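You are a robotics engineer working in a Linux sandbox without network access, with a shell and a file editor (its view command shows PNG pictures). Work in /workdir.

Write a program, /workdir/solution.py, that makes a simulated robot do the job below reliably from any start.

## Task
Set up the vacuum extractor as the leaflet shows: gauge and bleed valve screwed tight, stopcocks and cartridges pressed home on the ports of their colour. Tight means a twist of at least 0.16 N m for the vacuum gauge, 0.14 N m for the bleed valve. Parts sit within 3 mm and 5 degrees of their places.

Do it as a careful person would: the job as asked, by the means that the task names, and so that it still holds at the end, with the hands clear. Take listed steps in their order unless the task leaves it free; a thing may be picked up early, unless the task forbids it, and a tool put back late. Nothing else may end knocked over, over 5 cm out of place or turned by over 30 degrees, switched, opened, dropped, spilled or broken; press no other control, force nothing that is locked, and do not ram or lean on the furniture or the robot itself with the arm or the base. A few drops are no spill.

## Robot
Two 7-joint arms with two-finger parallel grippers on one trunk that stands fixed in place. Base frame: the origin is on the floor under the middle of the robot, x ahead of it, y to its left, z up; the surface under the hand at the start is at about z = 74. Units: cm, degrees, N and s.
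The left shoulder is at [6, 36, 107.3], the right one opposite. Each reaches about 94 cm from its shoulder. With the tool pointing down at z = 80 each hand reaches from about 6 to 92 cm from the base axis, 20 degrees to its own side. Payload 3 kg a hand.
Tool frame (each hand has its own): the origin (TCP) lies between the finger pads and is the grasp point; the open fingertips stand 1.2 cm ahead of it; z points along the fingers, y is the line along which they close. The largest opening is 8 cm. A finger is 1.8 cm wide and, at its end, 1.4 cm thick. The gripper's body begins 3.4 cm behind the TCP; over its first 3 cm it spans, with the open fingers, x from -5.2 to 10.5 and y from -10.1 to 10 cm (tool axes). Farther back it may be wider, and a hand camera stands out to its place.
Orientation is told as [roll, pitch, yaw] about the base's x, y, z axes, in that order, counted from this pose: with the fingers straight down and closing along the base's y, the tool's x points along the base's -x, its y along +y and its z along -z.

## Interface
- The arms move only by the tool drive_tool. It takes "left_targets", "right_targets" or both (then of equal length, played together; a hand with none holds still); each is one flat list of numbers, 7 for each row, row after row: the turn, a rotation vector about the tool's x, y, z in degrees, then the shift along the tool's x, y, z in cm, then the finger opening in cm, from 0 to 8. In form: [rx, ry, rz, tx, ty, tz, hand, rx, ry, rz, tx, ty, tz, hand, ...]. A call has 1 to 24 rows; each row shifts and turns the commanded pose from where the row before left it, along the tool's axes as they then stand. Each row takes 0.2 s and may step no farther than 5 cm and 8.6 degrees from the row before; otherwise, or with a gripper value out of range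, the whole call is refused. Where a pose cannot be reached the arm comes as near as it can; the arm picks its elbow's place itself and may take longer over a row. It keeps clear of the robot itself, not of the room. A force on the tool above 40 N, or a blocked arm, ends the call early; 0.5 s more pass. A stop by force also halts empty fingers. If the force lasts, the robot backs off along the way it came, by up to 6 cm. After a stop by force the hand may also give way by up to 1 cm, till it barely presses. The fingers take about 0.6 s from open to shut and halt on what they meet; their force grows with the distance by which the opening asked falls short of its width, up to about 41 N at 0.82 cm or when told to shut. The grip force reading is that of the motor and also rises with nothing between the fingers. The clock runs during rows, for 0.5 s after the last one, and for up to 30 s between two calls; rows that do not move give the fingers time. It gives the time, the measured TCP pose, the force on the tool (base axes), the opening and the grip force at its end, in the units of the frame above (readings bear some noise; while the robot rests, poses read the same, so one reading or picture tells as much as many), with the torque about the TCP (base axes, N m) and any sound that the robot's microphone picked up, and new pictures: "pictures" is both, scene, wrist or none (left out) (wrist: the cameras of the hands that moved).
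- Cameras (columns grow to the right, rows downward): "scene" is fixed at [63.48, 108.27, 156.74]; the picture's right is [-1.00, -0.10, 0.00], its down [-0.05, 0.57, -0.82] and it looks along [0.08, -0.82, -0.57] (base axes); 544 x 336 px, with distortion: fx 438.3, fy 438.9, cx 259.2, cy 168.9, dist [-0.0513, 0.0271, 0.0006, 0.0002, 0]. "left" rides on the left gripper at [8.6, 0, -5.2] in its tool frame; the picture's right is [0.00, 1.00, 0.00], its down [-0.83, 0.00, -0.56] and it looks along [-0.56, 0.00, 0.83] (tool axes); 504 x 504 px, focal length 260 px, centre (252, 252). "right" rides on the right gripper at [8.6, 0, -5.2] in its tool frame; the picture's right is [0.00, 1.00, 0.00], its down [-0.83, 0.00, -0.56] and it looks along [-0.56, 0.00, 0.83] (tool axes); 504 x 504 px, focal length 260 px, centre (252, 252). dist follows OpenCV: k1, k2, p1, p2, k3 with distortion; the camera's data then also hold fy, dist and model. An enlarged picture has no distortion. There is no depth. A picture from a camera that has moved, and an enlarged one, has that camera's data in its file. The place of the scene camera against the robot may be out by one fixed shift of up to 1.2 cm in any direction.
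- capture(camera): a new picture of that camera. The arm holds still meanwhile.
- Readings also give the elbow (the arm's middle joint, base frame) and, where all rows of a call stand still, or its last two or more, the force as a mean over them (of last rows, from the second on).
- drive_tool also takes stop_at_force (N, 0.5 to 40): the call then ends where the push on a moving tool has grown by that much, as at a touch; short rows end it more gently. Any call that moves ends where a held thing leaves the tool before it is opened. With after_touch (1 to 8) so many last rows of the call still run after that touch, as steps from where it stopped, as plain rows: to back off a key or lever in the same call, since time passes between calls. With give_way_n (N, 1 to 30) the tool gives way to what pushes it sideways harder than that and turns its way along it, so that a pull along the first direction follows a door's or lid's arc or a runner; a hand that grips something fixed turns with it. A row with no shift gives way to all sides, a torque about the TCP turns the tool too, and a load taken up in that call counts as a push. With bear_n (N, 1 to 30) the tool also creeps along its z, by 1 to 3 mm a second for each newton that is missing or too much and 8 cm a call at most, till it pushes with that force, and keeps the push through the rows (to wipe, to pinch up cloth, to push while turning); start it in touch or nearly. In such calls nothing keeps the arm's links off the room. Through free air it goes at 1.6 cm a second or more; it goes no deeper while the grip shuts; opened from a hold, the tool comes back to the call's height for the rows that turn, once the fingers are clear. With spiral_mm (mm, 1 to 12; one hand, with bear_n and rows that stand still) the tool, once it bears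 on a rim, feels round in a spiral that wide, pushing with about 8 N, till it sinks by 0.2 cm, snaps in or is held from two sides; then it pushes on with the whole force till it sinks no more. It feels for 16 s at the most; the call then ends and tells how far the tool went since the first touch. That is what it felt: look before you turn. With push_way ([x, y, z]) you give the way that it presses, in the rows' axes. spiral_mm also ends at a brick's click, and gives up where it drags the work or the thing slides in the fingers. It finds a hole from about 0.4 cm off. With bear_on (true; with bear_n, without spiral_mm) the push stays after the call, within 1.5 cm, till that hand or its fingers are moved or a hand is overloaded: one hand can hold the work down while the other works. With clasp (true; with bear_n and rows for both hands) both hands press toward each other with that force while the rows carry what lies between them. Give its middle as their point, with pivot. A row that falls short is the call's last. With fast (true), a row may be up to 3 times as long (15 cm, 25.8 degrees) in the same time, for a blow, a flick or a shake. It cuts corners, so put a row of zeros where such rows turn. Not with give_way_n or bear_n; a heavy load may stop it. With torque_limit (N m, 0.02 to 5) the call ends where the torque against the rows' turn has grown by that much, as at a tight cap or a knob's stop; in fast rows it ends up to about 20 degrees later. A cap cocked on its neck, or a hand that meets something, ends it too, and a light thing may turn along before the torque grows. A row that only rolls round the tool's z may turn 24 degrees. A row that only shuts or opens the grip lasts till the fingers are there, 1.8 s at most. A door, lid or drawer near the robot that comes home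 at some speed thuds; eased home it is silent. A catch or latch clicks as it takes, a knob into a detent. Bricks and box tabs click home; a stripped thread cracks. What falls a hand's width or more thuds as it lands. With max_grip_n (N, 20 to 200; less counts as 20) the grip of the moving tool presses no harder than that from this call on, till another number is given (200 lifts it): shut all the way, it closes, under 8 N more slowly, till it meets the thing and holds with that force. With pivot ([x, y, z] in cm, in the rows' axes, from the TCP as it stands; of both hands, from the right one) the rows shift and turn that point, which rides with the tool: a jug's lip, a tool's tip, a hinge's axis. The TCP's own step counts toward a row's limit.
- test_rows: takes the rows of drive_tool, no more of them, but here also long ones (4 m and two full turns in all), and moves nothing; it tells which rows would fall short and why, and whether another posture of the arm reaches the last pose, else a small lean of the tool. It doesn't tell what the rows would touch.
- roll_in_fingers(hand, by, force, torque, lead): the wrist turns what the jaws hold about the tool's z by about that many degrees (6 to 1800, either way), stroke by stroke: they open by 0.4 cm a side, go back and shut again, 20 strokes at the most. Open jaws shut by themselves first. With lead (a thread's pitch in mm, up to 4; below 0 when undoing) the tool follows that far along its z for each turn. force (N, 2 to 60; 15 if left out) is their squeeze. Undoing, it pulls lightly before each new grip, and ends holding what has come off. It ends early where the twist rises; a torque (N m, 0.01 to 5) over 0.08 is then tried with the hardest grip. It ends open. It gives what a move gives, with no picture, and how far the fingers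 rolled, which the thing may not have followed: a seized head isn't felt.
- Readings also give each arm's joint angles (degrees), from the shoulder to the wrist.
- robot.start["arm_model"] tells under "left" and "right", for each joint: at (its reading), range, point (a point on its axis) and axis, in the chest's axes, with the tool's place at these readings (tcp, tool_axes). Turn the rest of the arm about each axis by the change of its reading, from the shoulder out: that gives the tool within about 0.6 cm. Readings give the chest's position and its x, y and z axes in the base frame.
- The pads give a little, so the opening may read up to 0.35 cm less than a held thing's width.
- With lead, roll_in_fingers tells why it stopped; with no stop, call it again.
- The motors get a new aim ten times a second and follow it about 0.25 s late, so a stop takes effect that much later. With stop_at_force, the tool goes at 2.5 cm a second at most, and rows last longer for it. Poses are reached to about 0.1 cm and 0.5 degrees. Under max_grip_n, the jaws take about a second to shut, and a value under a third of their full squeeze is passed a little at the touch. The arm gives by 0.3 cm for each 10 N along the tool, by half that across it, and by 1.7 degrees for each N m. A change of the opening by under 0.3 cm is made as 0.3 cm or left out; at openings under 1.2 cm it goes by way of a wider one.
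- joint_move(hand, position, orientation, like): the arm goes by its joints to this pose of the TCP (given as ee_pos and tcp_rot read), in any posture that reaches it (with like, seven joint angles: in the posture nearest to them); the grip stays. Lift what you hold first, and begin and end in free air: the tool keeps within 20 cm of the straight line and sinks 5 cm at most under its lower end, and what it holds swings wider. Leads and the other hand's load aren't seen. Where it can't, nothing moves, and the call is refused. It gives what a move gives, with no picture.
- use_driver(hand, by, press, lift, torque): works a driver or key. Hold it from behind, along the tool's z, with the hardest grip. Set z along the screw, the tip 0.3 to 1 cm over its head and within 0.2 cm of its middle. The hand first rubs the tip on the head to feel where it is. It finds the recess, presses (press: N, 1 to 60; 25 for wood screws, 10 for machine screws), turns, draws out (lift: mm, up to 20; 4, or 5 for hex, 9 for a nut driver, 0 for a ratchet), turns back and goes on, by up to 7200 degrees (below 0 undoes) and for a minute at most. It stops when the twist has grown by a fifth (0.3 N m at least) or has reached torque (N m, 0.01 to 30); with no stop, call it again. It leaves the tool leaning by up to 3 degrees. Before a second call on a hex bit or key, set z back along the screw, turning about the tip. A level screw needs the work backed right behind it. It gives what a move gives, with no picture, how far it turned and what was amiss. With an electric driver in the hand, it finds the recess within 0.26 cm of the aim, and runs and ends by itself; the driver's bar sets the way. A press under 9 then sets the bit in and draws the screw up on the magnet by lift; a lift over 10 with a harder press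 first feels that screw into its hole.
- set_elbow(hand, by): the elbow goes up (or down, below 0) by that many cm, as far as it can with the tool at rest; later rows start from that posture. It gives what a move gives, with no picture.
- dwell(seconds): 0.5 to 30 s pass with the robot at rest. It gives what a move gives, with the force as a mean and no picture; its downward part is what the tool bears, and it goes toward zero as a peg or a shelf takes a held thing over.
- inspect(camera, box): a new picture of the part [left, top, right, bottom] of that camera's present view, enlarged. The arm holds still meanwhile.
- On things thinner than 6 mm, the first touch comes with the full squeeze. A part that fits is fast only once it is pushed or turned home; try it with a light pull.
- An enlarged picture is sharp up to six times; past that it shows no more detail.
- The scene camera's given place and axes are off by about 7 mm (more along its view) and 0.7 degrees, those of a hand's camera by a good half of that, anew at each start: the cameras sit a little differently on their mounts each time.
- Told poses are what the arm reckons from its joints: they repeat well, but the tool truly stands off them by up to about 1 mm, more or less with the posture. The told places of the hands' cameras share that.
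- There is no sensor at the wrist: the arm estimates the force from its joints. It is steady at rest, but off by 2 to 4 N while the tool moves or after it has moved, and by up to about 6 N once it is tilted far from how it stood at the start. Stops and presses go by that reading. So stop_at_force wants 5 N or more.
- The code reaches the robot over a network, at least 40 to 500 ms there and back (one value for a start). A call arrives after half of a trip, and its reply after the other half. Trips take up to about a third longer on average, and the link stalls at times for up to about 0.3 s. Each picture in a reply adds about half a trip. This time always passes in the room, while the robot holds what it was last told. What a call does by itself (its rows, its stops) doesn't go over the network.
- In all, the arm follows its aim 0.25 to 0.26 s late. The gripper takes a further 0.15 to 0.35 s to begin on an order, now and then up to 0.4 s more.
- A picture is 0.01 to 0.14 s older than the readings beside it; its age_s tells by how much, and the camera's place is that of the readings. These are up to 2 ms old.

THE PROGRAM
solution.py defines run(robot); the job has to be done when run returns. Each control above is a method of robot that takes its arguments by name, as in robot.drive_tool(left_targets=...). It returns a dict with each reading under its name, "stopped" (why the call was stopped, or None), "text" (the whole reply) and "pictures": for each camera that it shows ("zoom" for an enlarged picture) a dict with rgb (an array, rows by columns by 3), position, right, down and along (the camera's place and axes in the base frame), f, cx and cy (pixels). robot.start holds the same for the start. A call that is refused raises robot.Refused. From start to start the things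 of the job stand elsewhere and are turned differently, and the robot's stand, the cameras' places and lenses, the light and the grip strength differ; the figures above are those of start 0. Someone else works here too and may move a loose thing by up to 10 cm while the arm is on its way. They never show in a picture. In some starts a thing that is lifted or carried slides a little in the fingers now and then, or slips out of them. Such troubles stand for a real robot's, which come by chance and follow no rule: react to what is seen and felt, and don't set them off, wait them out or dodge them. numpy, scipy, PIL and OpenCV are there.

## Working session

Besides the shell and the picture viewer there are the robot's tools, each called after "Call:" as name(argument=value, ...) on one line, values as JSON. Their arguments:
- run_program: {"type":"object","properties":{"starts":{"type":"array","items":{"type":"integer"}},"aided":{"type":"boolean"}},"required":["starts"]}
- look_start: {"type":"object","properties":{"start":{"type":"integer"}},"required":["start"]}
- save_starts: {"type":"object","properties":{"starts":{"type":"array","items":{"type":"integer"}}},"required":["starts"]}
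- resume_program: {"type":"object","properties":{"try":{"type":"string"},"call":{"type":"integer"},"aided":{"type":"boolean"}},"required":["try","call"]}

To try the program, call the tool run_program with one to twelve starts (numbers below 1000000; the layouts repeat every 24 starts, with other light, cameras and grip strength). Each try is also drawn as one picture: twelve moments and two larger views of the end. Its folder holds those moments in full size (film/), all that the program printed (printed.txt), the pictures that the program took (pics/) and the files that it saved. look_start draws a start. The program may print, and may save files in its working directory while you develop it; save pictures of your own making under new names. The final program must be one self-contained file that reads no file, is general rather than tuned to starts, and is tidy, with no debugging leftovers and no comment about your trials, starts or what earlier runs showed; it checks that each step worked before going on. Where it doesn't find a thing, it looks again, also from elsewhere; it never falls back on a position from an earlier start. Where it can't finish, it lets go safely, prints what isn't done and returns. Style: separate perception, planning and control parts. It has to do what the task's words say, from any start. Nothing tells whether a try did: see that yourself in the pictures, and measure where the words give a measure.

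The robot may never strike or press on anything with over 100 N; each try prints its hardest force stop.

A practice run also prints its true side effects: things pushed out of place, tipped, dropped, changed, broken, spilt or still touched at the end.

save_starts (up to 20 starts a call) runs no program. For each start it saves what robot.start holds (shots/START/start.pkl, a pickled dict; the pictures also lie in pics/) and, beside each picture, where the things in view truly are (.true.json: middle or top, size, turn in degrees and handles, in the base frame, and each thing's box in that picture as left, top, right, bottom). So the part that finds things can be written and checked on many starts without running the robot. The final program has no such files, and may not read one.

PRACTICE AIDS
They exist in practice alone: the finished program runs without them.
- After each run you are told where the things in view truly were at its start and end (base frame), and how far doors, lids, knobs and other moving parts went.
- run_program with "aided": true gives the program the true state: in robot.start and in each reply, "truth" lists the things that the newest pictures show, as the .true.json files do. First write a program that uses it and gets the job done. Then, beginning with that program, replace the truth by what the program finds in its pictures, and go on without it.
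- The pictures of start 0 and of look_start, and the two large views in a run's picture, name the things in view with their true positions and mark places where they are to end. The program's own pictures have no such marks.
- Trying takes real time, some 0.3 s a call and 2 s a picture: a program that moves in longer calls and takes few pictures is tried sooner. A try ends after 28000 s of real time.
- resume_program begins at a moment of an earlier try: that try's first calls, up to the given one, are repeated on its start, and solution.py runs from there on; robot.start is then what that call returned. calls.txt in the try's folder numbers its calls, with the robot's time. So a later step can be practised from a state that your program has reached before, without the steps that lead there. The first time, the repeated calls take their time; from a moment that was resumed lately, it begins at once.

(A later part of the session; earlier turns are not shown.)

```bash
cd /workdir && cat src/3_planning.py src/4_control.py
```

```text
# ======================================================================
# Planning
# ======================================================================

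SIGN = {"left": 1, "right": -1}
# The hand that handles each part.
SIDE = {"tank": "left", "rack": "left", "tube": "left", "gauge": "left", "valve": "left",
        "lid": "right", "stopcock": "right", "cartridge": "right"}
# The hands keep short of this x, behind which the leaflet leans on the wall.
BACK = 94.0


def split(tool, side):
    """A tool's orientation as a lean (rotation vector) after a yaw, counted within the wrist's range."""
    axis = np.cross((0, 0, -1), tool[:3, 2])
    lean = axis * (180 - tilt_of(tool)) / max(np.linalg.norm(axis), 1e-9)
    middle = -85 * SIGN[side]
    return np.r_[lean, middle + wrap(yaw_of(turn(*-lean) @ tool @ FINGERS_DOWN) - middle)]


def between(start, goal, side, step, angle=8.0):
    """Tool poses along the straight way, without the start."""
    first, last = (np.r_[pose[:3, 3], split(pose, side)] for pose in (start, goal))
    span = last - first
    count = int(np.ceil(max(np.linalg.norm(span[:3]) / step, np.linalg.norm(span[3:]) / angle, 1)))
    return [frame(*values[:3]) @ turn(*values[3:6]) @ tool_at((0, 0, 0), values[6])
            for values in np.linspace(first, last, count + 1)[1:]]


def route(start, goal, side, body, things, floor, margin=1.5):
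    """Tool poses from start to goal that carry the body's points (tool frame) over the floor and the things."""
    poses = [start] + between(start, goal, side, 3.0)
    clouds = [apply(pose, body) for pose in poses]
    needed = np.array([pose[2, 3] + max(lift_over(points, things, margin), floor - points[:, 2].min())
                       for pose, points in zip(poses, clouds)])
    needed = np.max([needed, np.r_[needed[1:], 0], np.r_[0, needed[:-1]]], axis=0)
    heights = np.minimum(np.maximum.accumulate(needed), np.maximum.accumulate(needed[::-1])[::-1])
    poses = [raised(pose, height - pose[2, 3]) for pose, height in zip(poses, heights)]
    return [poses[0], *poses, poses[-1], goal, goal]


def lift_over(points, things, margin):
    """How far the points must rise to pass over the things."""
    lift = 0
    for thing in things:
        level = inv(upright(thing.pose))
        corners, local = apply(level @ thing.pose, thing.shape.corners), apply(level, points)
        low, high = corners.min(0) - margin, corners.max(0) + margin
        over = ((local > low) & (local < high))[:, :2].all(1)
        if over.any():
            lift = max(lift, high[2] - local[over, 2].min())
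    return lift


def reach_margin(tool, side):
    """How much farther the arm could stretch; below 0 where the pose is beyond the arm or the wrist."""
    arm = tool[:3, 3] - 20.7 * tool[:3, 2] - (6, 36 * SIGN[side], 107.3)
    along = arm @ tool[:3, 2]
    stretch = np.hypot(np.linalg.norm(arm - along * tool[:3, 2]) - 8.8, along)
    wrist = SIGN[side] * (split(tool, side)[3] - np.degrees(np.arctan2(arm[1], arm[0])))
    return min(71.9 - stretch, (wrist + 195) / 3, (80 - wrist) / 3)


def clearance(points, things, enough=3.0):
    """The least distance, up to enough, of the points from the bench and the things."""
    least = min(enough, points[:, 2].min() - BENCH, (BACK + 0.3 * (points[:, 2] - BENCH) - points[:, 0]).min())
    for thing in things:
        local = apply(inv(thing.pose), points)
        low, high = thing.shape.bounds
        near = local[((local > low - least) & (local < high + least)).all(1)]
        if len(near) and least > 0:
            least = min(least, thing.shape.distance(near))
    return least


def hand_points(opening):
    """The gripper's skin, closely spaced near the fingers."""
    fine, coarse = hand_shape(opening).skin(0.5), hand_shape(opening).skin(1.5)
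    return np.vstack([fine[fine[:, 2] > -5], coarse[coarse[:, 2] <= -5]])


def pose_cost(tool, side, hand, things, rise):
    """How ill suited a tool pose is, with the way up from it; infinite where it is no option."""
    margin = min(reach_margin(tool, side), reach_margin(raised(tool, rise), side))
    if margin < 0.8:
        return np.inf
    room = clearance(apply(tool, hand), things, 1.0)
    if room < 0.12:
        return np.inf
    return 1 / room + 2 * max(0, 3.5 - margin) + abs(split(tool, side)[3] + 60 * SIGN[side]) / 200


# For each part: the height of the TCP over its foot, the yaws of the hand against it, and whether it may lean.
# A stopcock turns between the pads unless they meet a pair of its six flats.
ANY_YAW = range(0, 360, 10)
GRIPS = {"rack": (9.4, (0, 90, 180, 270), False), "lid": (4.72, (90, 270), False),
         "tube": (9.55, ANY_YAW, True), "gauge": (3.1, ANY_YAW, False), "valve": (3.25, ANY_YAW, False),
         "stopcock": (4.08, range(0, 360, 60), False), "cartridge": (6.2, ANY_YAW, True)}
# These sit alike however they are turned about their axis.
ROUND = ("tube", "valve", "cartridge")


def plan_place(kind, grip, seat, side, things):
    """The cost and the tool pose that put a part, held at grip (in the tool frame), on its seat."""
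    hand = hand_points(OPENING[kind])
    tools = [seat @ turn(0, 0, spin) @ inv(grip) for spin in (ANY_YAW if kind in ROUND else (0,))]
    return min(((pose_cost(tool, side, hand, things, 8), tool) for tool in tools), key=lambda entry: entry[0])


def pick_options(part, side, things):
    """The cost and the tool pose, in the part's frame, of each way to take the part; the best first."""
    height, yaws, may_lean = GRIPS[part.kind]
    hand = hand_points(OPENING[part.kind])
    options = []
    for lean, yaw in itertools.product((0, 10, -10, 20, -20, 30, -30) if may_lean else (0,), yaws):
        hold = tool_at((0, 0, height), yaw, lean)
        options.append((pose_cost(part.pose @ hold, side, hand, things, 8) + max(lean, -1.5 * lean) / 5, hold))
    return sorted((entry for entry in options if entry[0] < np.inf), key=lambda entry: entry[0])


def plan_pick(part, seat, side, things):
    """The tool pose, in the part's frame, from which the part can be taken and put on its seat."""
    least, best, placing = np.inf, None, {}
    for cost, hold in pick_options(part, side, things):
        if cost > least:
            break
        key = (hold[2] if part.kind in ROUND else hold).round(3).tobytes()
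        if key not in placing:
            placing[key] = plan_place(part.kind, inv(hold), seat, side, things)[0]
        if cost + placing[key] < least:
            least, best = cost + placing[key], hold
    if best is None:
        raise Trouble(f"no room or reach to take the {part} to its place")
    return best


def corner_first(mouth):
    """Poses that lead a long part into the tank one corner first, along the two walls at that corner."""
    corner = frame(11.4, 3.5, 0)
    stages = ((-0.3, -0.3, 0.6, -7, 3), (-0.3, -0.3, -0.45, -7, 3), (0.22, -0.3, -0.45, -7, 3),
              (0.22, -0.3, -0.45, -7, 0), (0.22, 0.2, -0.45, -7, 0), (0.22, 0.2, -0.45, 0, 0),
              (0.22, 0.2, -0.6, 0, 0), (0, 0, -1.0, 0, 0))
    return [mouth @ frame(x, y, z) @ corner @ turn(roll, pitch, 0) @ inv(corner) for x, y, z, roll, pitch in stages]


def tank_grip(tank_pose):
    """The tool pose that takes the tank by the middle of its front wall."""
    return tank_pose @ tool_at((0, -3.9, TANK_RIM - 0.8))


def outline_gap(tank_pose, points):
    """The least level distance of the points from the tank's outline."""
    out = np.abs(apply(inv(tank_pose), points)[:, :2]) - (12.2, 4.2)
    return np.linalg.norm(np.maximum(out, 0), axis=1).min(initial=np.inf)


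def room_needed(part, side, things):
    """For each way to take a part, the points of the hand that lie low enough to meet the closed tank."""
    hand = hand_shape(OPENING[part.kind]).skin(1.0)
    clouds = [apply(part.pose @ hold, hand) for _, hold in pick_options(part, side, things)
              if part.kind != "stopcock" or abs(hold[1, 1]) > 0.99]
    return [points[points[:, 2] < BENCH + TANK_RIM + 1.5] for points in clouds]


def plan_tank(tank, things):
    """A place near the tank's own where both hands reach its ports and that leaves room at the small parts."""
    start = upright(tank.pose)
    others = np.vstack([apply(thing.pose, thing.shape.skin(1.0)) for thing in things])
    needs = [room_needed(part, SIDE[part.kind], [thing for thing in things if thing is not part])
             for part in things if part.kind in ("gauge", "valve", "stopcock")]

    def effort(place):
        margin = min(reach_margin(tool_at(apply(place, (x, 0, 22)), -60 * SIGN[side]), side)
                     for side, x in (("right", PORTS[0]), ("left", BOSSES["valve"])))
        distance, angle = apart(start, place)
        return 15 * max(0, 2.8 - margin) + (distance > 0) * 8 + distance + angle / 10

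    def hindrance(place):
        for options in needs:
            free = sum(outline_gap(place, points) > 0.8 for points in options)
            if free < len(options) / 5:
                return np.inf
        if place is start:
            return 0
        if outline_gap(place, others) < 1.8:
            return np.inf
        way = between(tank_grip(start), tank_grip(place), "left", 1.5)
        return 3 * max(lift_over(apply(tool, base), things, 1.2) for tool in way)

    base = apply(inv(tank_grip(np.eye(4))), Shape().rectangle(12.2, 4.2, 0).points)
    places = [start] + [frame(x, y, start[2, 3], yaw) for x in range(58, 80) for y in range(-6, 17)
                        for yaw in range(-110, -60, 10)]
    best, least = start, np.inf
    for cost, place in sorted(zip(map(effort, places), places), key=lambda entry: entry[0]):
        if cost > least:
            break
        cost += hindrance(place)
        if cost < least:
            best, least = place, cost
    return best


# ======================================================================
# Control
# ======================================================================

class Arm:
    """One arm with its gripper and camera."""

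    def __init__(self, robot, side, readings):
        self.robot, self.side, self.readings = robot, side, readings
        self.jaws, self.load, self.heard = 8.0, [], ""
        self.mount = frame(8.6, 0, -5.2) @ turn(0, -34.1, 0) @ turn(0, 0, 90)
        self.correction = np.eye(4)

    def read(self, name):
        return np.array(self.readings[f"{self.side}_{name}"], float)

    @property
    def pose(self):
        pose = frame(*self.read("ee_pos"))
        pose[:3, :3] = Rotation.from_euler("xyz", self.read("tcp_rot"), degrees=True).as_matrix()
        return pose @ FINGERS_DOWN

    @property
    def opening(self):
        return float(self.read("opening"))

    def holds(self, thing):
        return self.jaws == 0 and -0.45 < self.opening - WIDTH[thing.kind] < 0.25

    def call(self, control, **arguments):
        """Gives the reason why the call was stopped, or None."""
        reply = getattr(self.robot, control)(**arguments)
        self.readings.update(reply)
        self.heard += str(reply.get("heard", ""))
        return reply["stopped"]

    def drive(self, rows, **options):
        """Plays the rows; tells whether they were stopped."""
        for first in range(0, len(rows), 24):
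            targets = [float(value) for row in rows[first:first + 24] for value in (*row, self.jaws)]
            stopped = self.call("drive_tool", **{f"{self.side}_targets": targets}, **options)
            for thing in self.load:
                if not self.holds(thing):
                    raise Trouble(f"the {thing} slipped from the fingers")
            if stopped:
                return True
        return False

    def feel(self, *goals, step=4.0, **options):
        """Moves through the poses; tells whether something stopped the hand."""
        poses = [self.pose]
        for goal in goals:
            poses += between(poses[-1], goal, self.side, step)
        steps = [inv(before) @ after for before, after in zip(poses, poses[1:])]
        return self.drive([np.r_[rotvec(one), one[:3, 3]] for one in steps], **options)

    def move(self, *goals, **options):
        if self.feel(*goals, **options):
            raise Trouble(f"the {self.side} hand met something on its way")

    def rise(self, height, step=1.5):
        self.move(*[raised(self.pose, height)] * 2, step=step)

    def grip(self, opening):
        self.jaws = float(np.clip(opening, 0, 8))
        self.drive([np.zeros(6)] * 6)

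    def screw(self, lead, torque):
        """Turns what the fingers hold clockwise, stroke by stroke; tells whether the twist reached the torque."""
        for _ in range(5):
            stopped = self.call("roll_in_fingers", hand=self.side, by=1080, force=15, torque=torque, lead=lead)
            self.jaws = min(8.0, self.opening)
            if stopped:
                return "rose to the torque" in stopped
        return False

    def look(self, points=None, screens=()):
        """A picture of the hand's camera, enlarged round the points."""
        box = [0, 0, 504, 504]
        if points is not None:
            local = apply(inv(self.pose @ self.mount @ self.correction), points)
            pixels = np.clip(252 + 260 * local[:, :2] / np.maximum(local[:, 2:], 1), 0, 504)
            half = np.clip(np.ptp(pixels, axis=0).max() / 2 + 10, 42, 252)
            middle = np.clip((pixels.min(0) + pixels.max(0)) / 2, half, 504 - half)
            box = [int(value) for value in (*middle - half, *middle + half)]
        picture = self.robot.inspect(camera=self.side, box=box)["pictures"]["zoom"]
        return View(picture, self.correction, [(hand_shape(self.opening), self.pose), *screens])
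```

```bash
cd /workdir && cat src/5_job.py
```

```text
# ======================================================================
# The job
# ======================================================================

class Workplace:
    """The two arms and the things known to be round them."""

    def __init__(self, robot):
        readings = dict(robot.start)
        self.arms = {side: Arm(robot, side, readings) for side in SIGN}
        self.things = []

    def every(self, kind):
        return [thing for thing in self.things if thing.kind == kind]

    def the(self, kind):
        return self.every(kind)[0]

    def others(self, *things):
        left_out = [part for thing in things for part in thing.family]
        return [thing for thing in self.things if thing not in left_out]

    def travel(self, arm, goal):
        for other in self.arms.values():
            if other is not arm:
                self.park(other)
        self.follow_route(arm, goal)

    def park(self, arm):
        rest = tool_at((52, 42 * SIGN[arm.side], 110), -30 * SIGN[arm.side])
        if apart(arm.pose, rest)[0] > 2:
            self.follow_route(arm, rest)

    def follow_route(self, arm, goal):
        body = np.vstack([hand_shape(max(arm.jaws, arm.opening)).skin(1.2)]
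                         + [apply(part.local, part.shape.skin(1.0)) for part in arm.load])
        far = np.linalg.norm((goal - arm.pose)[:2, 3]) > 5
        floor = BENCH + (TANK_RIM + 1.5 if far else 0)
        arm.move(*route(arm.pose, goal, arm.side, body, self.others(*arm.load), floor))


STANDS = {"left": ("tank", "rack", "tube holder", "fitting holder"),
          "right": ("lid", "stopcock holder", "cartridge holder")}
# The agreement from which one picture is enough to tell where a thing stands.
SURE = {"tank": 0.42, "rack": 0.62, "lid": 0.68, "tube holder": 0.45, "fitting holder": 0.5,
        "stopcock holder": 0.64, "cartridge holder": 0.6}
# Height and radius of a circle that lies on a part's colour.
COLOUR_RING = {"stopcock": (3.49, 0.47), "cartridge": (5.7, 0.82)}


class Scout(Workplace):
    """Moves the hand cameras about to find and measure things."""

    def view(self, arm, thing, points):
        return arm.look(points, [(other.shape, other.pose) for other in self.others(thing)])

    def search(self, arm, things, middle, spans):
        """Looks for standing things round a place, from one viewpoint after another."""
        sightings, sign = {thing: [] for thing in things}, SIGN[arm.side]
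        x, y = np.clip(middle[0] - 2, 55, 71), sign * np.clip(sign * middle[1], 6, 45)
        for dx, dy, yaw in ((0, 0, 0), (-4, 7, -50), (-7, -3, 35), (-8, 4, -120)):
            self.travel(arm, tool_at((x + dx, y + sign * dy, 109), sign * yaw, 15))
            view = arm.look(None, [(part.shape, part.pose) for part in arm.load])
            for thing, earlier in list(sightings.items()):
                mark, pose = search_bench(view, thing.whole, middle, spans)[0]
                if mark > SURE[thing.kind] or any(mark > 0.3 and apart(pose, seen)[0] < 1.5 for seen in earlier):
                    thing.pose = standing(pose)
                    del sightings[thing]
                earlier.append(pose)
            if not sightings:
                return view
        raise Trouble(f"the {next(iter(sightings))} is not to be found")

    def survey(self, arm, target):
        """Finds the things on the arm's side and calibrates its camera on one of them."""
        things = [Thing(kind, np.eye(4)) for kind in STANDS[arm.side]]
        for thing in things:
            for kind, place in STOCK.get(thing.kind, ()):
                Thing(kind, frame(*place), thing)
        view = self.search(arm, things, (73, 19 * SIGN[arm.side]), (22, 28))
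        self.things += [part for thing in things for part in thing.family]
        target = self.the(target)
        for _ in range(3):
            if self.calibrate(arm, target):
                break
            self.search(arm, [target], target.pose[:2, 3], (13, 13))
        else:
            raise Trouble(f"the {arm.side} camera could not be calibrated")
        view.pose = view.told @ arm.correction
        for thing in things:
            if thing is not target:
                thing.pose = fit_standing(view, thing.whole, thing.pose)[1]

    def calibrate(self, arm, thing):
        groups, poses = [], []
        for height, yaws in ((24, (0, -90, -180)), (16, (-180, -90))):
            groups.append([])
            for yaw in yaws:
                self.travel(arm, tool_at(thing.pose[:3, 3] + (0, 0, height), yaw * SIGN[arm.side]))
                view = arm.look()
                rough = candidates(view, thing.shape, spun(thing.pose, range(-4, 5)), (2.4, 2.4), 0.2)[0]
                groups[-1].append(view)
                poses.append(fit([view], thing.shape, rough, (3, 3, 1, 1, 1, 20), 0.4))
                if agreement([view], thing.shape, poses[-1]) < 0.5:
                    return False
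        correction, pose = calibrate(groups, thing.shape, poses)
        if min(agreement([view], thing.shape, pose) for group in groups for view in group) < 0.5:
            return False
        arm.correction, thing.pose = correction, pose
        return True

    def locate(self, arm, thing):
        """Measures where a thing stands, with all that it bears, near its known place."""
        whole = thing.whole
        view = self.view(arm, thing, apply(thing.pose, whole.corners * (1.1, 1.3, 1)))
        mark, pose = fit_standing(view, whole, thing.pose)
        if mark > 0.45:
            thing.pose = fit([view], feet_shape(), pose, STANDING) if thing.kind == "tank" and not thing.load else pose
        return mark, view

    def sight(self, arm, thing, viewpoint):
        """Measures a standing thing from a viewpoint, given in its frame; looks farther if it has been moved."""
        for _ in range(3):
            self.travel(arm, upright(thing.pose) @ viewpoint)
            before = thing.pose
            mark, view = self.locate(arm, thing)
            if mark < 0.45:
                self.search(arm, [thing], thing.pose[:2, 3], (13, 13))
                raise Moved(f"the {thing} has been moved")
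            if apart(before, thing.pose)[0] < 1.2:
                return view
        raise Trouble(f"the {thing} does not keep its place")

    def measure(self, arm, part):
        """Measures from close by where a part stands on what bears it."""
        view = self.view(arm, part, apply(part.pose, part.shape.corners))
        mark, part.pose = best_fit(view, part.shape, [part.pose], (0.3, 0.3, 0.03, 0.3, 0.3, 2), 0.15)
        return mark, view

    def measure_held(self, arm, part):
        view = self.view(arm, part, apply(part.pose, part.shape.corners + (0, 0, -0.5)))
        mark, part.pose = fit_held(view, part.shape, part.pose, arm.pose)
        return mark, view

    def measure_seat(self, arm, base, mouth):
        """Measures from close by where the base lies round the mouth of a seat."""
        spot = base.pose @ mouth
        view = self.view(arm, base, apply(spot, Shape().ring(0, 0, 0, 2.5).points))
        mark, base.pose = best_fit(view, base.whole, [base.pose], (0.3, 0.3, 0.02, 0.05, 0.05, 0.2), 0.15, upright(spot))
        return mark, view

    def measure_seated(self, arm, part):
        view = self.view(arm, part, apply(part.pose, part.shape.corners))
        rough = candidates(view, part.shape, [part.pose], (0.6, 0.6), 0.06)
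        mark, part.pose = best_fit(view, part.shape, [part.pose, *rough], (0.3, 0.3, 0.15, 2, 2, 5), 0.2)
        return mark, view

    def read_colours(self, arm, kind):
        holder = self.the(f"{kind} holder")
        for yaw in (90, 130, 50, 90):
            with suppress(Moved):
                view = self.sight(arm, holder, tool_at((0, -2, 20), yaw, 15))
                for part in holder.load:
                    part.colour = ring_colour(view, part.pose, 0, *COLOUR_RING[kind])
            if {part.colour for part in self.every(kind)} == set(COLOURS):
                return
        raise Trouble(f"the colours in the {holder} are not clear")

    def read_ports(self, arm):
        """Tells the lid's ends apart by the brass boss; gives the place of each colour's port."""
        lid = self.the("lid")
        for yaw in (90, 130, 50, 90):
            with suppress(Moved):
                view = self.sight(arm, lid, tool_at((0, 0, 19), yaw))
                brass, black = (view.colours(apply(lid.pose, Shape().ring(x, 0, BOSS_TOP, 0.86).points)).sum()
                                for x in BOSSES.values())
                if black > brass:
                    lid.pose = lid.pose @ turn(0, 0, 180)
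                ports = {ring_colour(view, lid.pose, x, LID_TOP, 0.95): x for x in PORTS}
                if set(ports) == set(COLOURS):
                    return ports
        raise Trouble("the colours of the ports are not clear")


# How far a part goes down from the mouth of its seat, the push that sends it in, and how much may then be left.
ENTRY = {"rack": (TANK_RIM - TANK_FLOOR, 8, 0.25), "tube": (RACK_SHELF - RACK_BASE, 6, 0.3),
         "lid": (LID_UNDERSIDE, 10, 0.25), "gauge": (STEM, 6, 0.7), "valve": (STEM, 6, 0.88),
         "stopcock": (0.75, 8, 0.45), "cartridge": (0.9, 12, 0.72)}
# Lead in mm and the wrist's twist, which lies above the part's by the friction of the joint.
THREADS = {"gauge": (1.0, 0.34), "valve": (2.0, 0.27)}
PUSH_FITS = ("stopcock", "cartridge")
TRIES = 8


class Fitter(Scout):
    """Takes parts to their seats."""

    def draw_tank(self):
        """Draws the tank to where both hands reach all its ports."""
        arm, tank = self.arms["left"], self.the("tank")
        for _ in range(TRIES):
            place = plan_tank(tank, self.others(tank))
            if apart(place, tank.pose)[0] < 1.5:
                return
            try:
                self.carry_tank(arm, tank, place)
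            except Moved as trouble:
                print(trouble)
            except Trouble as trouble:
                print(trouble)
                self.recover(arm, tank)
        raise Trouble("the tank could not be drawn within reach")

    def carry_tank(self, arm, tank, place):
        arm.jaws = OPENING["tank"]
        self.sight(arm, tank, raised(tank_grip(np.eye(4)), 9))
        hold = tank_grip(upright(tank.pose))
        arm.move(raised(hold, 2.5))
        arm.move(hold, step=1, stop_at_force=8)
        arm.grip(0)
        tank.put(tank.pose, arm)
        goal = place @ inv(tank.local)
        arm.move(raised(arm.pose, 0.9), step=0.3)
        body = apply(tank.local, tank.shape.skin(1.0))
        arm.move(*route(raised(hold, 0.9), raised(goal, 0.9), arm.side, body, self.others(tank), BENCH, 1.2), step=1.5)
        arm.move(raised(goal, 0.5))
        arm.move(raised(arm.pose, -0.9), step=0.2)
        tank.put(place, None)
        arm.grip(OPENING["tank"])
        self.sight(arm, tank, raised(tank_grip(np.eye(4)), 9))

    def take(self, arm, part, seat):
        stand = part.root
        hold = plan_pick(part, seat, arm.side, self.others(part))
        arm.jaws = OPENING[part.kind]
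        over = inv(stand.pose) @ part.pose @ hold
        self.sight(arm, stand, raised(over, max(8, 15 - over[2, 3])))
        arm.move(*[raised(part.pose @ hold, 3.5)] * 2)
        if self.measure(arm, part)[0] < 0.3:
            raise Trouble(f"the {part} is not in its place")
        goal = upright(part.pose) @ hold
        arm.move(raised(goal, 2.2))
        if arm.feel(goal, step=1, stop_at_force=7) and apart(arm.pose, goal)[0] > 0.25:
            raise Trouble(f"the fingers met the {part} too early")
        arm.grip(0)
        part.put(part.pose, arm)
        arm.rise(4, 1.0)

    def bring(self, arm, part, base, seat):
        """Carries the part over its seat; gives the seat, turned as the part is to meet it."""
        depth, stand = ENTRY[part.kind][0], base.root
        tool = plan_place(part.kind, part.local, base.pose @ seat, arm.side, self.others(part))[1]
        seat = inv(base.pose) @ tool @ part.local
        self.sight(arm, stand, raised(inv(stand.pose) @ tool, depth + 2) @ frame(-7 if base.kind == "tank" else 0))
        if base.kind == "tank":
            self.travel(arm, raised(base.pose @ seat @ inv(part.local), depth + 2))
        self.measure_held(arm, part)
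        if base.kind != "tank":
            self.measure_seat(arm, base, raised(seat, depth))
        return seat

    def insert(self, arm, part, base, seat, grope):
        depth, push, allowed = ENTRY[part.kind]
        goal = base.pose @ seat @ inv(part.local)
        if base.kind == "tank":
            way = [pose @ inv(part.local) for pose in corner_first(raised(base.pose @ seat, depth))]
            arm.move(way[0])
            arm.feel(*(tool for tool in way for _ in range(2)), step=0.3, stop_at_force=22)
        else:
            arm.move(raised(goal, depth + 0.5))
        arm.heard = ""
        arm.feel(raised(goal, -push / 20), step=0.5, stop_at_force=push)
        if grope and base.kind != "tank" and (arm.pose - goal)[2, 3] > allowed:
            arm.drive([np.zeros(6)] * 2, bear_n=8, spiral_mm=3, push_way=(-arm.pose[2, :3]).tolist())
            arm.feel(raised(arm.pose, (goal - arm.pose)[2, 3] - push / 20), step=0.5, stop_at_force=push)
        left = (arm.pose - goal)[2, 3]
        if left > allowed and "snap" not in arm.heard:
            arm.rise(depth + 1 - left)
            raise Trouble(f"the {part} stopped {left:.1f} cm short of its seat")

    def press_home(self, arm, part):
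        for force in (20, 30):
            if "snap" not in arm.heard:
                arm.feel(raised(arm.pose, -2.4), step=0.15, stop_at_force=force)
        if "snap" not in arm.heard:
            raise Trouble(f"the {part} did not snap home")

    def install(self, part, base, seat):
        arm, misses = self.arms[SIDE[part.kind]], 0
        for _ in range(TRIES):
            if part.fitted:
                return
            try:
                if part.carrier is not arm:
                    self.take(arm, part, base.pose @ seat)
                seat = self.bring(arm, part, base, seat)
                misses += 1
                self.insert(arm, part, base, seat, misses > 1)
                if part.kind in PUSH_FITS:
                    self.press_home(arm, part)
                part.put(base.pose @ seat, base)
                if part.kind not in THREADS:
                    arm.grip(OPENING[part.kind])
                elif not arm.screw(*THREADS[part.kind]):
                    raise Trouble(f"the {part} does not get tight")
                arm.rise(4)
                mark = self.measure_seated(arm, part)[0]
                if mark < 0.3 or apart(seat, part.local)[0] > 0.45:
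                    raise Trouble(f"the {part} does not sit as it should")
                part.local = frame(*part.local[:2, 3], seat[2, 3], yaw_of(part.local)) if base.kind == "tank" else seat
                part.fitted = True
            except Moved as trouble:
                print(trouble)
            except Trouble as trouble:
                print(trouble)
                self.recover(arm, part)
        if not part.fitted:
            raise Trouble(f"the {part} could not be fitted")

    def recover(self, arm, part):
        if not (part.carrier is arm and arm.holds(part)):
            raise Trouble("lost")


class Job(Fitter):
    """The leaflet's steps."""

    def __init__(self, robot):
        super().__init__(robot)
        self.ports = {}
        self.steps = [("finding the things", self.find_things), ("the rack", self.fit_rack),
                      ("the tubes", self.fit_tubes), ("the lid", self.fit_lid),
                      ("the gauge and the bleed valve", self.screw_fittings),
                      ("the stopcocks", self.fit_stopcocks), ("the cartridges", self.fit_cartridges)]

    def find_things(self):
        self.survey(self.arms["right"], "lid")
        self.ports = self.read_ports(self.arms["right"])
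        self.survey(self.arms["left"], "rack")

    def fit_rack(self):
        self.draw_tank()
        self.install(self.the("rack"), self.the("tank"), frame(0, 0, TANK_FLOOR))

    def fit_tubes(self):
        for tube, x in zip(self.every("tube"), sorted(PORTS, key=abs)):
            self.install(tube, self.the("rack"), frame(x, 0, RACK_BASE))

    def fit_lid(self):
        self.draw_tank()
        self.install(self.the("lid"), self.the("tank"), frame(0, 0, TANK_RIM - LID_UNDERSIDE))

    def screw_fittings(self):
        for kind, x in BOSSES.items():
            self.install(self.the(kind), self.the("lid"), frame(x, 0, BOSS_TOP - STEM))

    def fit_by_colour(self, kind, height):
        self.read_colours(self.arms[SIDE[kind]], kind)
        for part in sorted(self.every(kind), key=lambda part: self.ports[part.colour]):
            self.install(part, self.the("lid"), frame(self.ports[part.colour], 0, height))

    def fit_stopcocks(self):
        self.fit_by_colour("stopcock", STOPCOCK_FOOT)

    def fit_cartridges(self):
        self.fit_by_colour("cartridge", CARTRIDGE_FOOT)

    def leave(self):
        for arm in self.arms.values():
            self.park(arm)
```

```bash
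cd /workdir && cat devtail.py body.py exp.sh sub.py pick.py dev.py; cat tmp/b_drop.py; ls runs
```

```text
# ---------------------------------------------------------------- dev only
import pickle as _pk, traceback as _tb, time as _time
LOG = []; NCALL = [0]
import builtins as _bi
_lf = []
def print(*a):
    if not _lf: _lf.append(open('log.txt', 'w'))
    _bi.print(*a, file=_lf[0], flush=True)
def say(arm, tag=''):
    r = arm.readings; h = arm.side
    print(tag, 'call', NCALL[0], 't', r['time'], r[h+'_ee_pos'], r[h+'_tcp_rot'], 'F', r[h+'_ft_force'], 'Tz', r[h+'_wrist_torque'][2], 'o', r[h+'_opening'], r[h+'_finger_force'], (r.get('stopped') or '')[:110], arm.heard)
def keep(view, tag, items=()):
    LOG.append(dict(tag=tag, rgb=cv2.imencode('.jpg', view.rgb, [1, 97, cv2.IMWRITE_JPEG_SAMPLING_FACTOR, cv2.IMWRITE_JPEG_SAMPLING_FACTOR_444])[1].ravel(), told=view.told, pose=view.pose, f=view.focal, centre=view.centre, screens=[(s.solids, p) for s, p in view.screens],
                    marks=[view.project(view.edges(s, p)[0]) for s, p in items], poses=[p for s, p in items], call=NCALL[0]))
def ps(p): return '(%.2f %.2f %.2f | yaw %.2f tilt %.2f)' % (*p[:3, 3], yaw_of(p), tilt_of(p))
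def dump(): _pk.dump(LOG, open('log.pkl', 'wb'))
def _wrap(name):
    f = getattr(Job, name)
    def g(self, arm, thing, *a, **k):
        before = thing.pose.copy()
        out = f(self, arm, thing, *a, **k)
        mark, view = out
        d = inv(arm.pose if name == 'measure_held' else upright(before))
        ch = (d @ thing.pose)[:3, 3] - (d @ before)[:3, 3]
        print('  [%d] %s %s %.2f %s change %s rot %s' % (len(LOG), name, thing, mark, ps(thing.pose), ch.round(2), rotvec(d @ thing.pose @ inv(before) @ inv(d)).round(2)))
        keep(view, f'{name} {thing}', [(thing.whole, thing.pose)]); LOG[-1]['tool'] = arm.pose; LOG[-1]['before'] = before
        return out
    setattr(Job, name, g)
for _n in ('locate', 'measure', 'measure_held', 'measure_seat', 'measure_seated'): _wrap(_n)
_sb = search_bench
def search_bench(view, shape, middle, spans):
    r = _sb(view, shape, middle, spans)
    print('  [%d] search %.2f %s next %.2f' % (len(LOG), r[0][0], ps(r[0][1]), max([b for b, Q in r if apart(Q, r[0][1])[0] > 1] + [0])))
    keep(view, 'search', [(shape, r[0][1])]); return r
_cal = calibrate
def calibrate(groups, shape, poses):
    c, P = _cal(groups, shape, poses)
    print('  calib', c[:3, 3].round(2), rotvec(c).round(2), ps(P), [round(agreement([v], shape, P), 2) for g in groups for v in g]); return c, P
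_call = Arm.call
def _c(self, control, **a):
    s = _call(self, control, **a)
    if s or control != 'drive_tool' or self.readings.get('heard'): say(self, '    ' + control[:5] + ' ' + str({k: v for k, v in a.items() if 'targets' not in k and k != 'hand'}) + ' ' + str(self.readings.get('fingers rolled', '') if control != 'drive_tool' else ''))
    self.readings.pop('heard', None)
    return s
Arm.call = _c
_ins = Job.insert
def _i(self, arm, part, base, seat, grope):
    try: _ins(self, arm, part, base, seat, grope)
    finally: print('    inserted', ps(inv(base.pose @ seat) @ part.pose), 'lean %.0f' % np.linalg.norm(split(arm.pose, arm.side)[:3]), 'yaw %.0f' % split(arm.pose, arm.side)[3], 'o', arm.opening)
Job.insert = _i
class Counted:
    def __init__(s, robot): s.r = robot; s.start = robot.start; s.Refused = robot.Refused
    def __getattr__(s, n):
        def f(**k): NCALL[0] += 1; return getattr(s.r, n)(**k)
        return f
def save_state(J, name='state.pkl'):
    idx = lambda c: J.things.index(c) if c in J.things else (c.side if c is not None else None)
    _pk.dump(dict(things=[(t.kind, t.colour, t.pose.tolist(), idx(t.carrier), t.fitted) for t in J.things], corr=[a.correction.tolist() for a in J.arms.values()], jaws=[a.jaws for a in J.arms.values()], ports=J.ports), open(name, 'wb'))
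def load_state(J, S):
    J.things = [Thing(e[0], np.array(e[2])) for e in S['things']]
    for t, (k, c, p, i, f) in zip(J.things, S['things']):
        t.colour, t.fitted = c, f
        if i is not None: t.put(np.array(p), J.arms[i] if isinstance(i, str) else J.things[i])
    for a, c, j in zip(J.arms.values(), S['corr'], S['jaws']): a.correction, a.jaws = np.array(c), j
    J.ports = S['ports']
_T0 = _time.time()
def mark(J, name):
    print('== %s call %d t %.0f real %.0f cpu %.0f' % (name, NCALL[0], J.arms['left'].readings['time'], _time.time() - _T0, _time.process_time()))
    save_state(J, 'state%d.pkl' % NCALL[0])
_inst = Job.install
def _in(self, part, *a):
    if not part.fitted: mark(self, str(part))
    return _inst(self, part, *a)
Job.install = _in
_dt = Job.draw_tank
def _d(self): mark(self, 'tank'); return _dt(self)
Job.draw_tank = _d
def truths(r, names=('',)):
    return [(t['name'], t['centre'], t['yaw'], t['tilt']) for t in r.get('truth', []) if any(n in t['name'] for n in names)]

def _recover(self, arm, part):
    say(arm, '!! recover'); mark(self, 'recover ' + str(part))
    if part.carrier is arm and arm.holds(part): return
    print('!! believed', ps(part.pose), truths(arm.robot.capture(camera='scene'), [part.kind]))
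    keep(arm.look(), 'lost'); spot = arm.pose[:3, 3]
    part.put(part.pose, None); arm.grip(min(8, WIDTH[part.kind] + 1)); arm.rise(4)
    for dx, dy, yaw in ((0, 0, -60), (-5, 5, 0), (-5, -5, -140)):
        self.travel(arm, tool_at((min(spot[0] + dx, 72), spot[1] + dy, 103), yaw * SIGN[arm.side], 20))
        keep(arm.look(None, [(t.shape, t.pose) for t in self.others(part)]), 'lost'); print('!! truth', truths(arm.robot.capture(camera=arm.side), [part.kind]))
    if part.kind in ('tank', 'rack', 'lid'):
        self.search(arm, [part], part.pose[:2, 3], (15, 15))
    else:
        part.pose = frame(0, 0, 0); part.fitted = True
Job.recover = _recover
def run(robot):
    J = Job(Counted(robot))
    try:
        for name, step in J.steps: step()
        J.leave(); print('DONE')
    except Exception:
        print(_tb.format_exc()[-700:])
        for arm in J.arms.values(): say(arm, 'end'); keep(arm.look(), 'end')
    finally: dump()
#!/bin/sh
cat src/[1-5]_*.py devtail.py ${1:-body.py} > solution.py && python -c "import solution"
def sub(f,*pairs):
    f='/workdir/'+f; s=open(f).read()
    for a,b in zip(pairs[::2],pairs[1::2]):
        assert s.count(a)==1,(f,a,s.count(a))
        s=s.replace(a,b)
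    open(f,'w').write(s)
def between(f,start,end,new):
    f='/workdir/'+f; s=open(f).read(); i=s.index(start); j=s.index(end,i) if end else len(s)
    open(f,'w').write(s[:i]+new+s[j:])
"""python pick.py COLS SCALE MARKS run:index ... -> tmp/m.png"""
import sys,pickle,cv2,glob
from tools_montage import montage
cols,scale,marks=int(sys.argv[1]),float(sys.argv[2]),int(sys.argv[3])
ims=[];tags=[];cache={}
for a in sys.argv[4:]:
    run,idx=a.split(':')
    if run not in cache: cache[run]=pickle.load(open(sorted(glob.glob(f'runs/*{run}/log.pkl'))[-1],'rb'))
    for i in idx.split(','):
        p=cache[run][int(i)]
        im=cv2.convertScaleAbs(cv2.imdecode(p['rgb'],1)[...,::-1],alpha=1.3)
        for m in p.get('marks',[]) if marks else []:
            for u in m: cv2.circle(im,tuple((u*16).astype(int)),12,(255,0,255),-1,cv2.LINE_AA,4)
        ims.append(im);tags.append(f"{run[-7:]} {i}:{p['tag']}")
montage(ims,'tmp/m.png',cols,scale,tags)
"""helpers for offline work: from dev import *"""
import glob,pickle,time
_src=''.join(open(f).read() for f in sorted(glob.glob('/workdir/src/[1-5]_*.py')))
exec(compile(_src,'solution','exec'))
from tools_montage import montage
from truth import layout
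def overlay(view,items,gain=1.3,r=14):
    im=cv2.convertScaleAbs(view.rgb[...,::-1],alpha=gain)
    for shape,pose in items:
        for u in view.project(view.edges(shape,pose)[0]): cv2.circle(im,tuple((u*16).astype(int)),r,(255,0,255),-1,cv2.LINE_AA,4)
    return im
def load_view(p):
    v=View.__new__(View); v.rgb=p['rgb'] if p['rgb'].ndim==3 else cv2.imdecode(p['rgb'],1); v.smooth=cv2.GaussianBlur(v.rgb.astype(np.float32),(0,0),0.8)
    v.told,v.pose,v.focal,v.centre=p['told'],p['pose'],p['f'],p['centre']; v.size=np.array(v.rgb.shape[1::-1]); v.fields={}; v.screens=[]
    for sol,P in p['screens']:
        s=Shape(); s.solids=sol; v.screens.append((s,P))
    return v
def logs(run): return pickle.load(open(glob.glob(f'/workdir/runs/*{run}*/log.pkl')[-1],'rb'))

DROPS = []
def drop(J, part, base, seat, rng):
    arm = J.arms[SIDE[part.kind]]; robot = arm.robot
    for _ in range(3):
        try:
            hold = plan_pick(part, base.pose @ seat, arm.side, J.others(part)); J.take(arm, part, base.pose @ seat); break
        except Trouble as t: print(t); part.put(part.pose, part.carrier if part.carrier is not arm else None)
    else: return
    tool = raised(plan_place(part.kind, part.local, base.pose @ seat, arm.side, J.others(part))[1], 4)
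    body = np.vstack([hand_shape(2).skin(1.2), apply(part.local, part.shape.skin(1.0))])
    poses = [arm.pose]
    for goal in route(arm.pose, tool, arm.side, body, J.others(part), BENCH + TANK_RIM + 1.5): poses += between(poses[-1], goal, arm.side, 4.0)
    k = int(rng.integers(0, 9)); poses = poses[:k + 4]
    rows = [float(v) for i, (a, b) in enumerate(zip(poses, poses[1:])) for v in (*rotvec(inv(a) @ b), *(inv(a) @ b)[:3, 3], 0 if i < k else OPENING[part.kind])]
    part.put(part.pose, None); arm.jaws = OPENING[part.kind]
    arm.call('drive_tool', **{arm.side + '_targets': rows}); spot = arm.pose[:3, 3]
    J.things.remove(part)
    rec = dict(kind=part.kind, colour=part.colour, k=k, spot=spot, things=[(t.kind, t.pose) for t in J.things], views=[], side=arm.side, earlier=[d['truth'] for d in DROPS if d['truth']])
    def shot(points=None):
        keep(arm.look(points, [(t.shape, t.pose) for t in J.things]), 'drop ' + str(part)); rec['views'].append(len(LOG) - 1)
    sign = SIGN[arm.side]; T = []
    for dx, yaw in ((0, 0), (-3, -90)):
        J.travel(arm, tool_at((70 + dx, sign * np.clip(sign * spot[1], 8, 40), 109), yaw * sign, 15)); shot()
        T += truths(robot.capture(camera=arm.side), [part.kind])
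    T += truths(robot.capture(camera='scene'), [part.kind])
    known = [apply(t.pose, (0, 0, t.shape.bounds[1][2] / 2)) for t in J.things if t.kind == part.kind] + [d['truth'][1] for d in DROPS if d['truth'] and d['kind'] == part.kind]
    new = [t for t in T if (part.colour is None or part.colour in t[0]) and all(np.linalg.norm(np.subtract(t[1], q)) > 1 for q in known)]
    rec['truth'] = new[0] if new else None; DROPS.append(rec)
    print('DROP', part, 'k', k, 'at', spot.round(0), rec['truth'])
    if new and new[0][1][2] > 73:
        c = np.array(new[0][1]) + np.r_[rng.normal(0, 0.7, 2), 0]
        for yaw in (-20, -110):
            tool = tool_at((c[0], c[1], max(c[2] + 14, 92)), yaw * sign)
            if reach_margin(tool, arm.side) < 1: tool = tool_at((c[0] - 7, c[1], max(c[2] + 14, 92)), yaw * sign, -15)
            if reach_margin(tool, arm.side) > 0.5:
                J.travel(arm, tool); shot(c + Shape().ring(0, 0, 0, 7).points)

def run(robot):
    J = Job(Counted(robot)); rng = np.random.default_rng(int(abs(robot.start['left_ee_pos'][0]) * 1000))
    try:
        J.find_things(); J.fit_rack()
        for tube, x in zip(J.every('tube'), PORTS): drop(J, tube, J.the('rack'), frame(x, 0, RACK_BASE), rng)
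        J.fit_lid()
        for kind, x in BOSSES.items(): drop(J, J.the(kind), J.the('lid'), frame(x, 0, BOSS_TOP - STEM), rng)
        for kind, z in (('stopcock', STOPCOCK_FOOT), ('cartridge', CARTRIDGE_FOOT)):
            J.read_colours(J.arms['right'], kind)
            for part in sorted(J.every(kind), key=lambda part: J.ports[part.colour])[:3]: drop(J, part, J.the('lid'), frame(J.ports[part.colour], 0, z), rng)
    except Exception:
        print(_tb.format_exc()[-700:])
    finally: dump(); _pk.dump(DROPS, open('drops.pkl', 'wb'))
003_start0
004_start0
005_start0
006_start0
007_start0
008_start0
009_start1
009_start10
009_start13
009_start15
009_start21
009_start3
009_start6
009_start9
010_start4
011_start4
012_start4
013_start4
014_start4
015_start4
016_start4
017_start0
017_start1
017_start2
017_start3
018_start2
019_start2
020_start25
020_start29
020_start31
020_start32
020_start35
020_start36
020_start37
020_start38
020_start40
020_start41
020_start42
020_start43
021_start0
022_start25
022_start31
022_start35
022_start36
022_start38
022_start41
```

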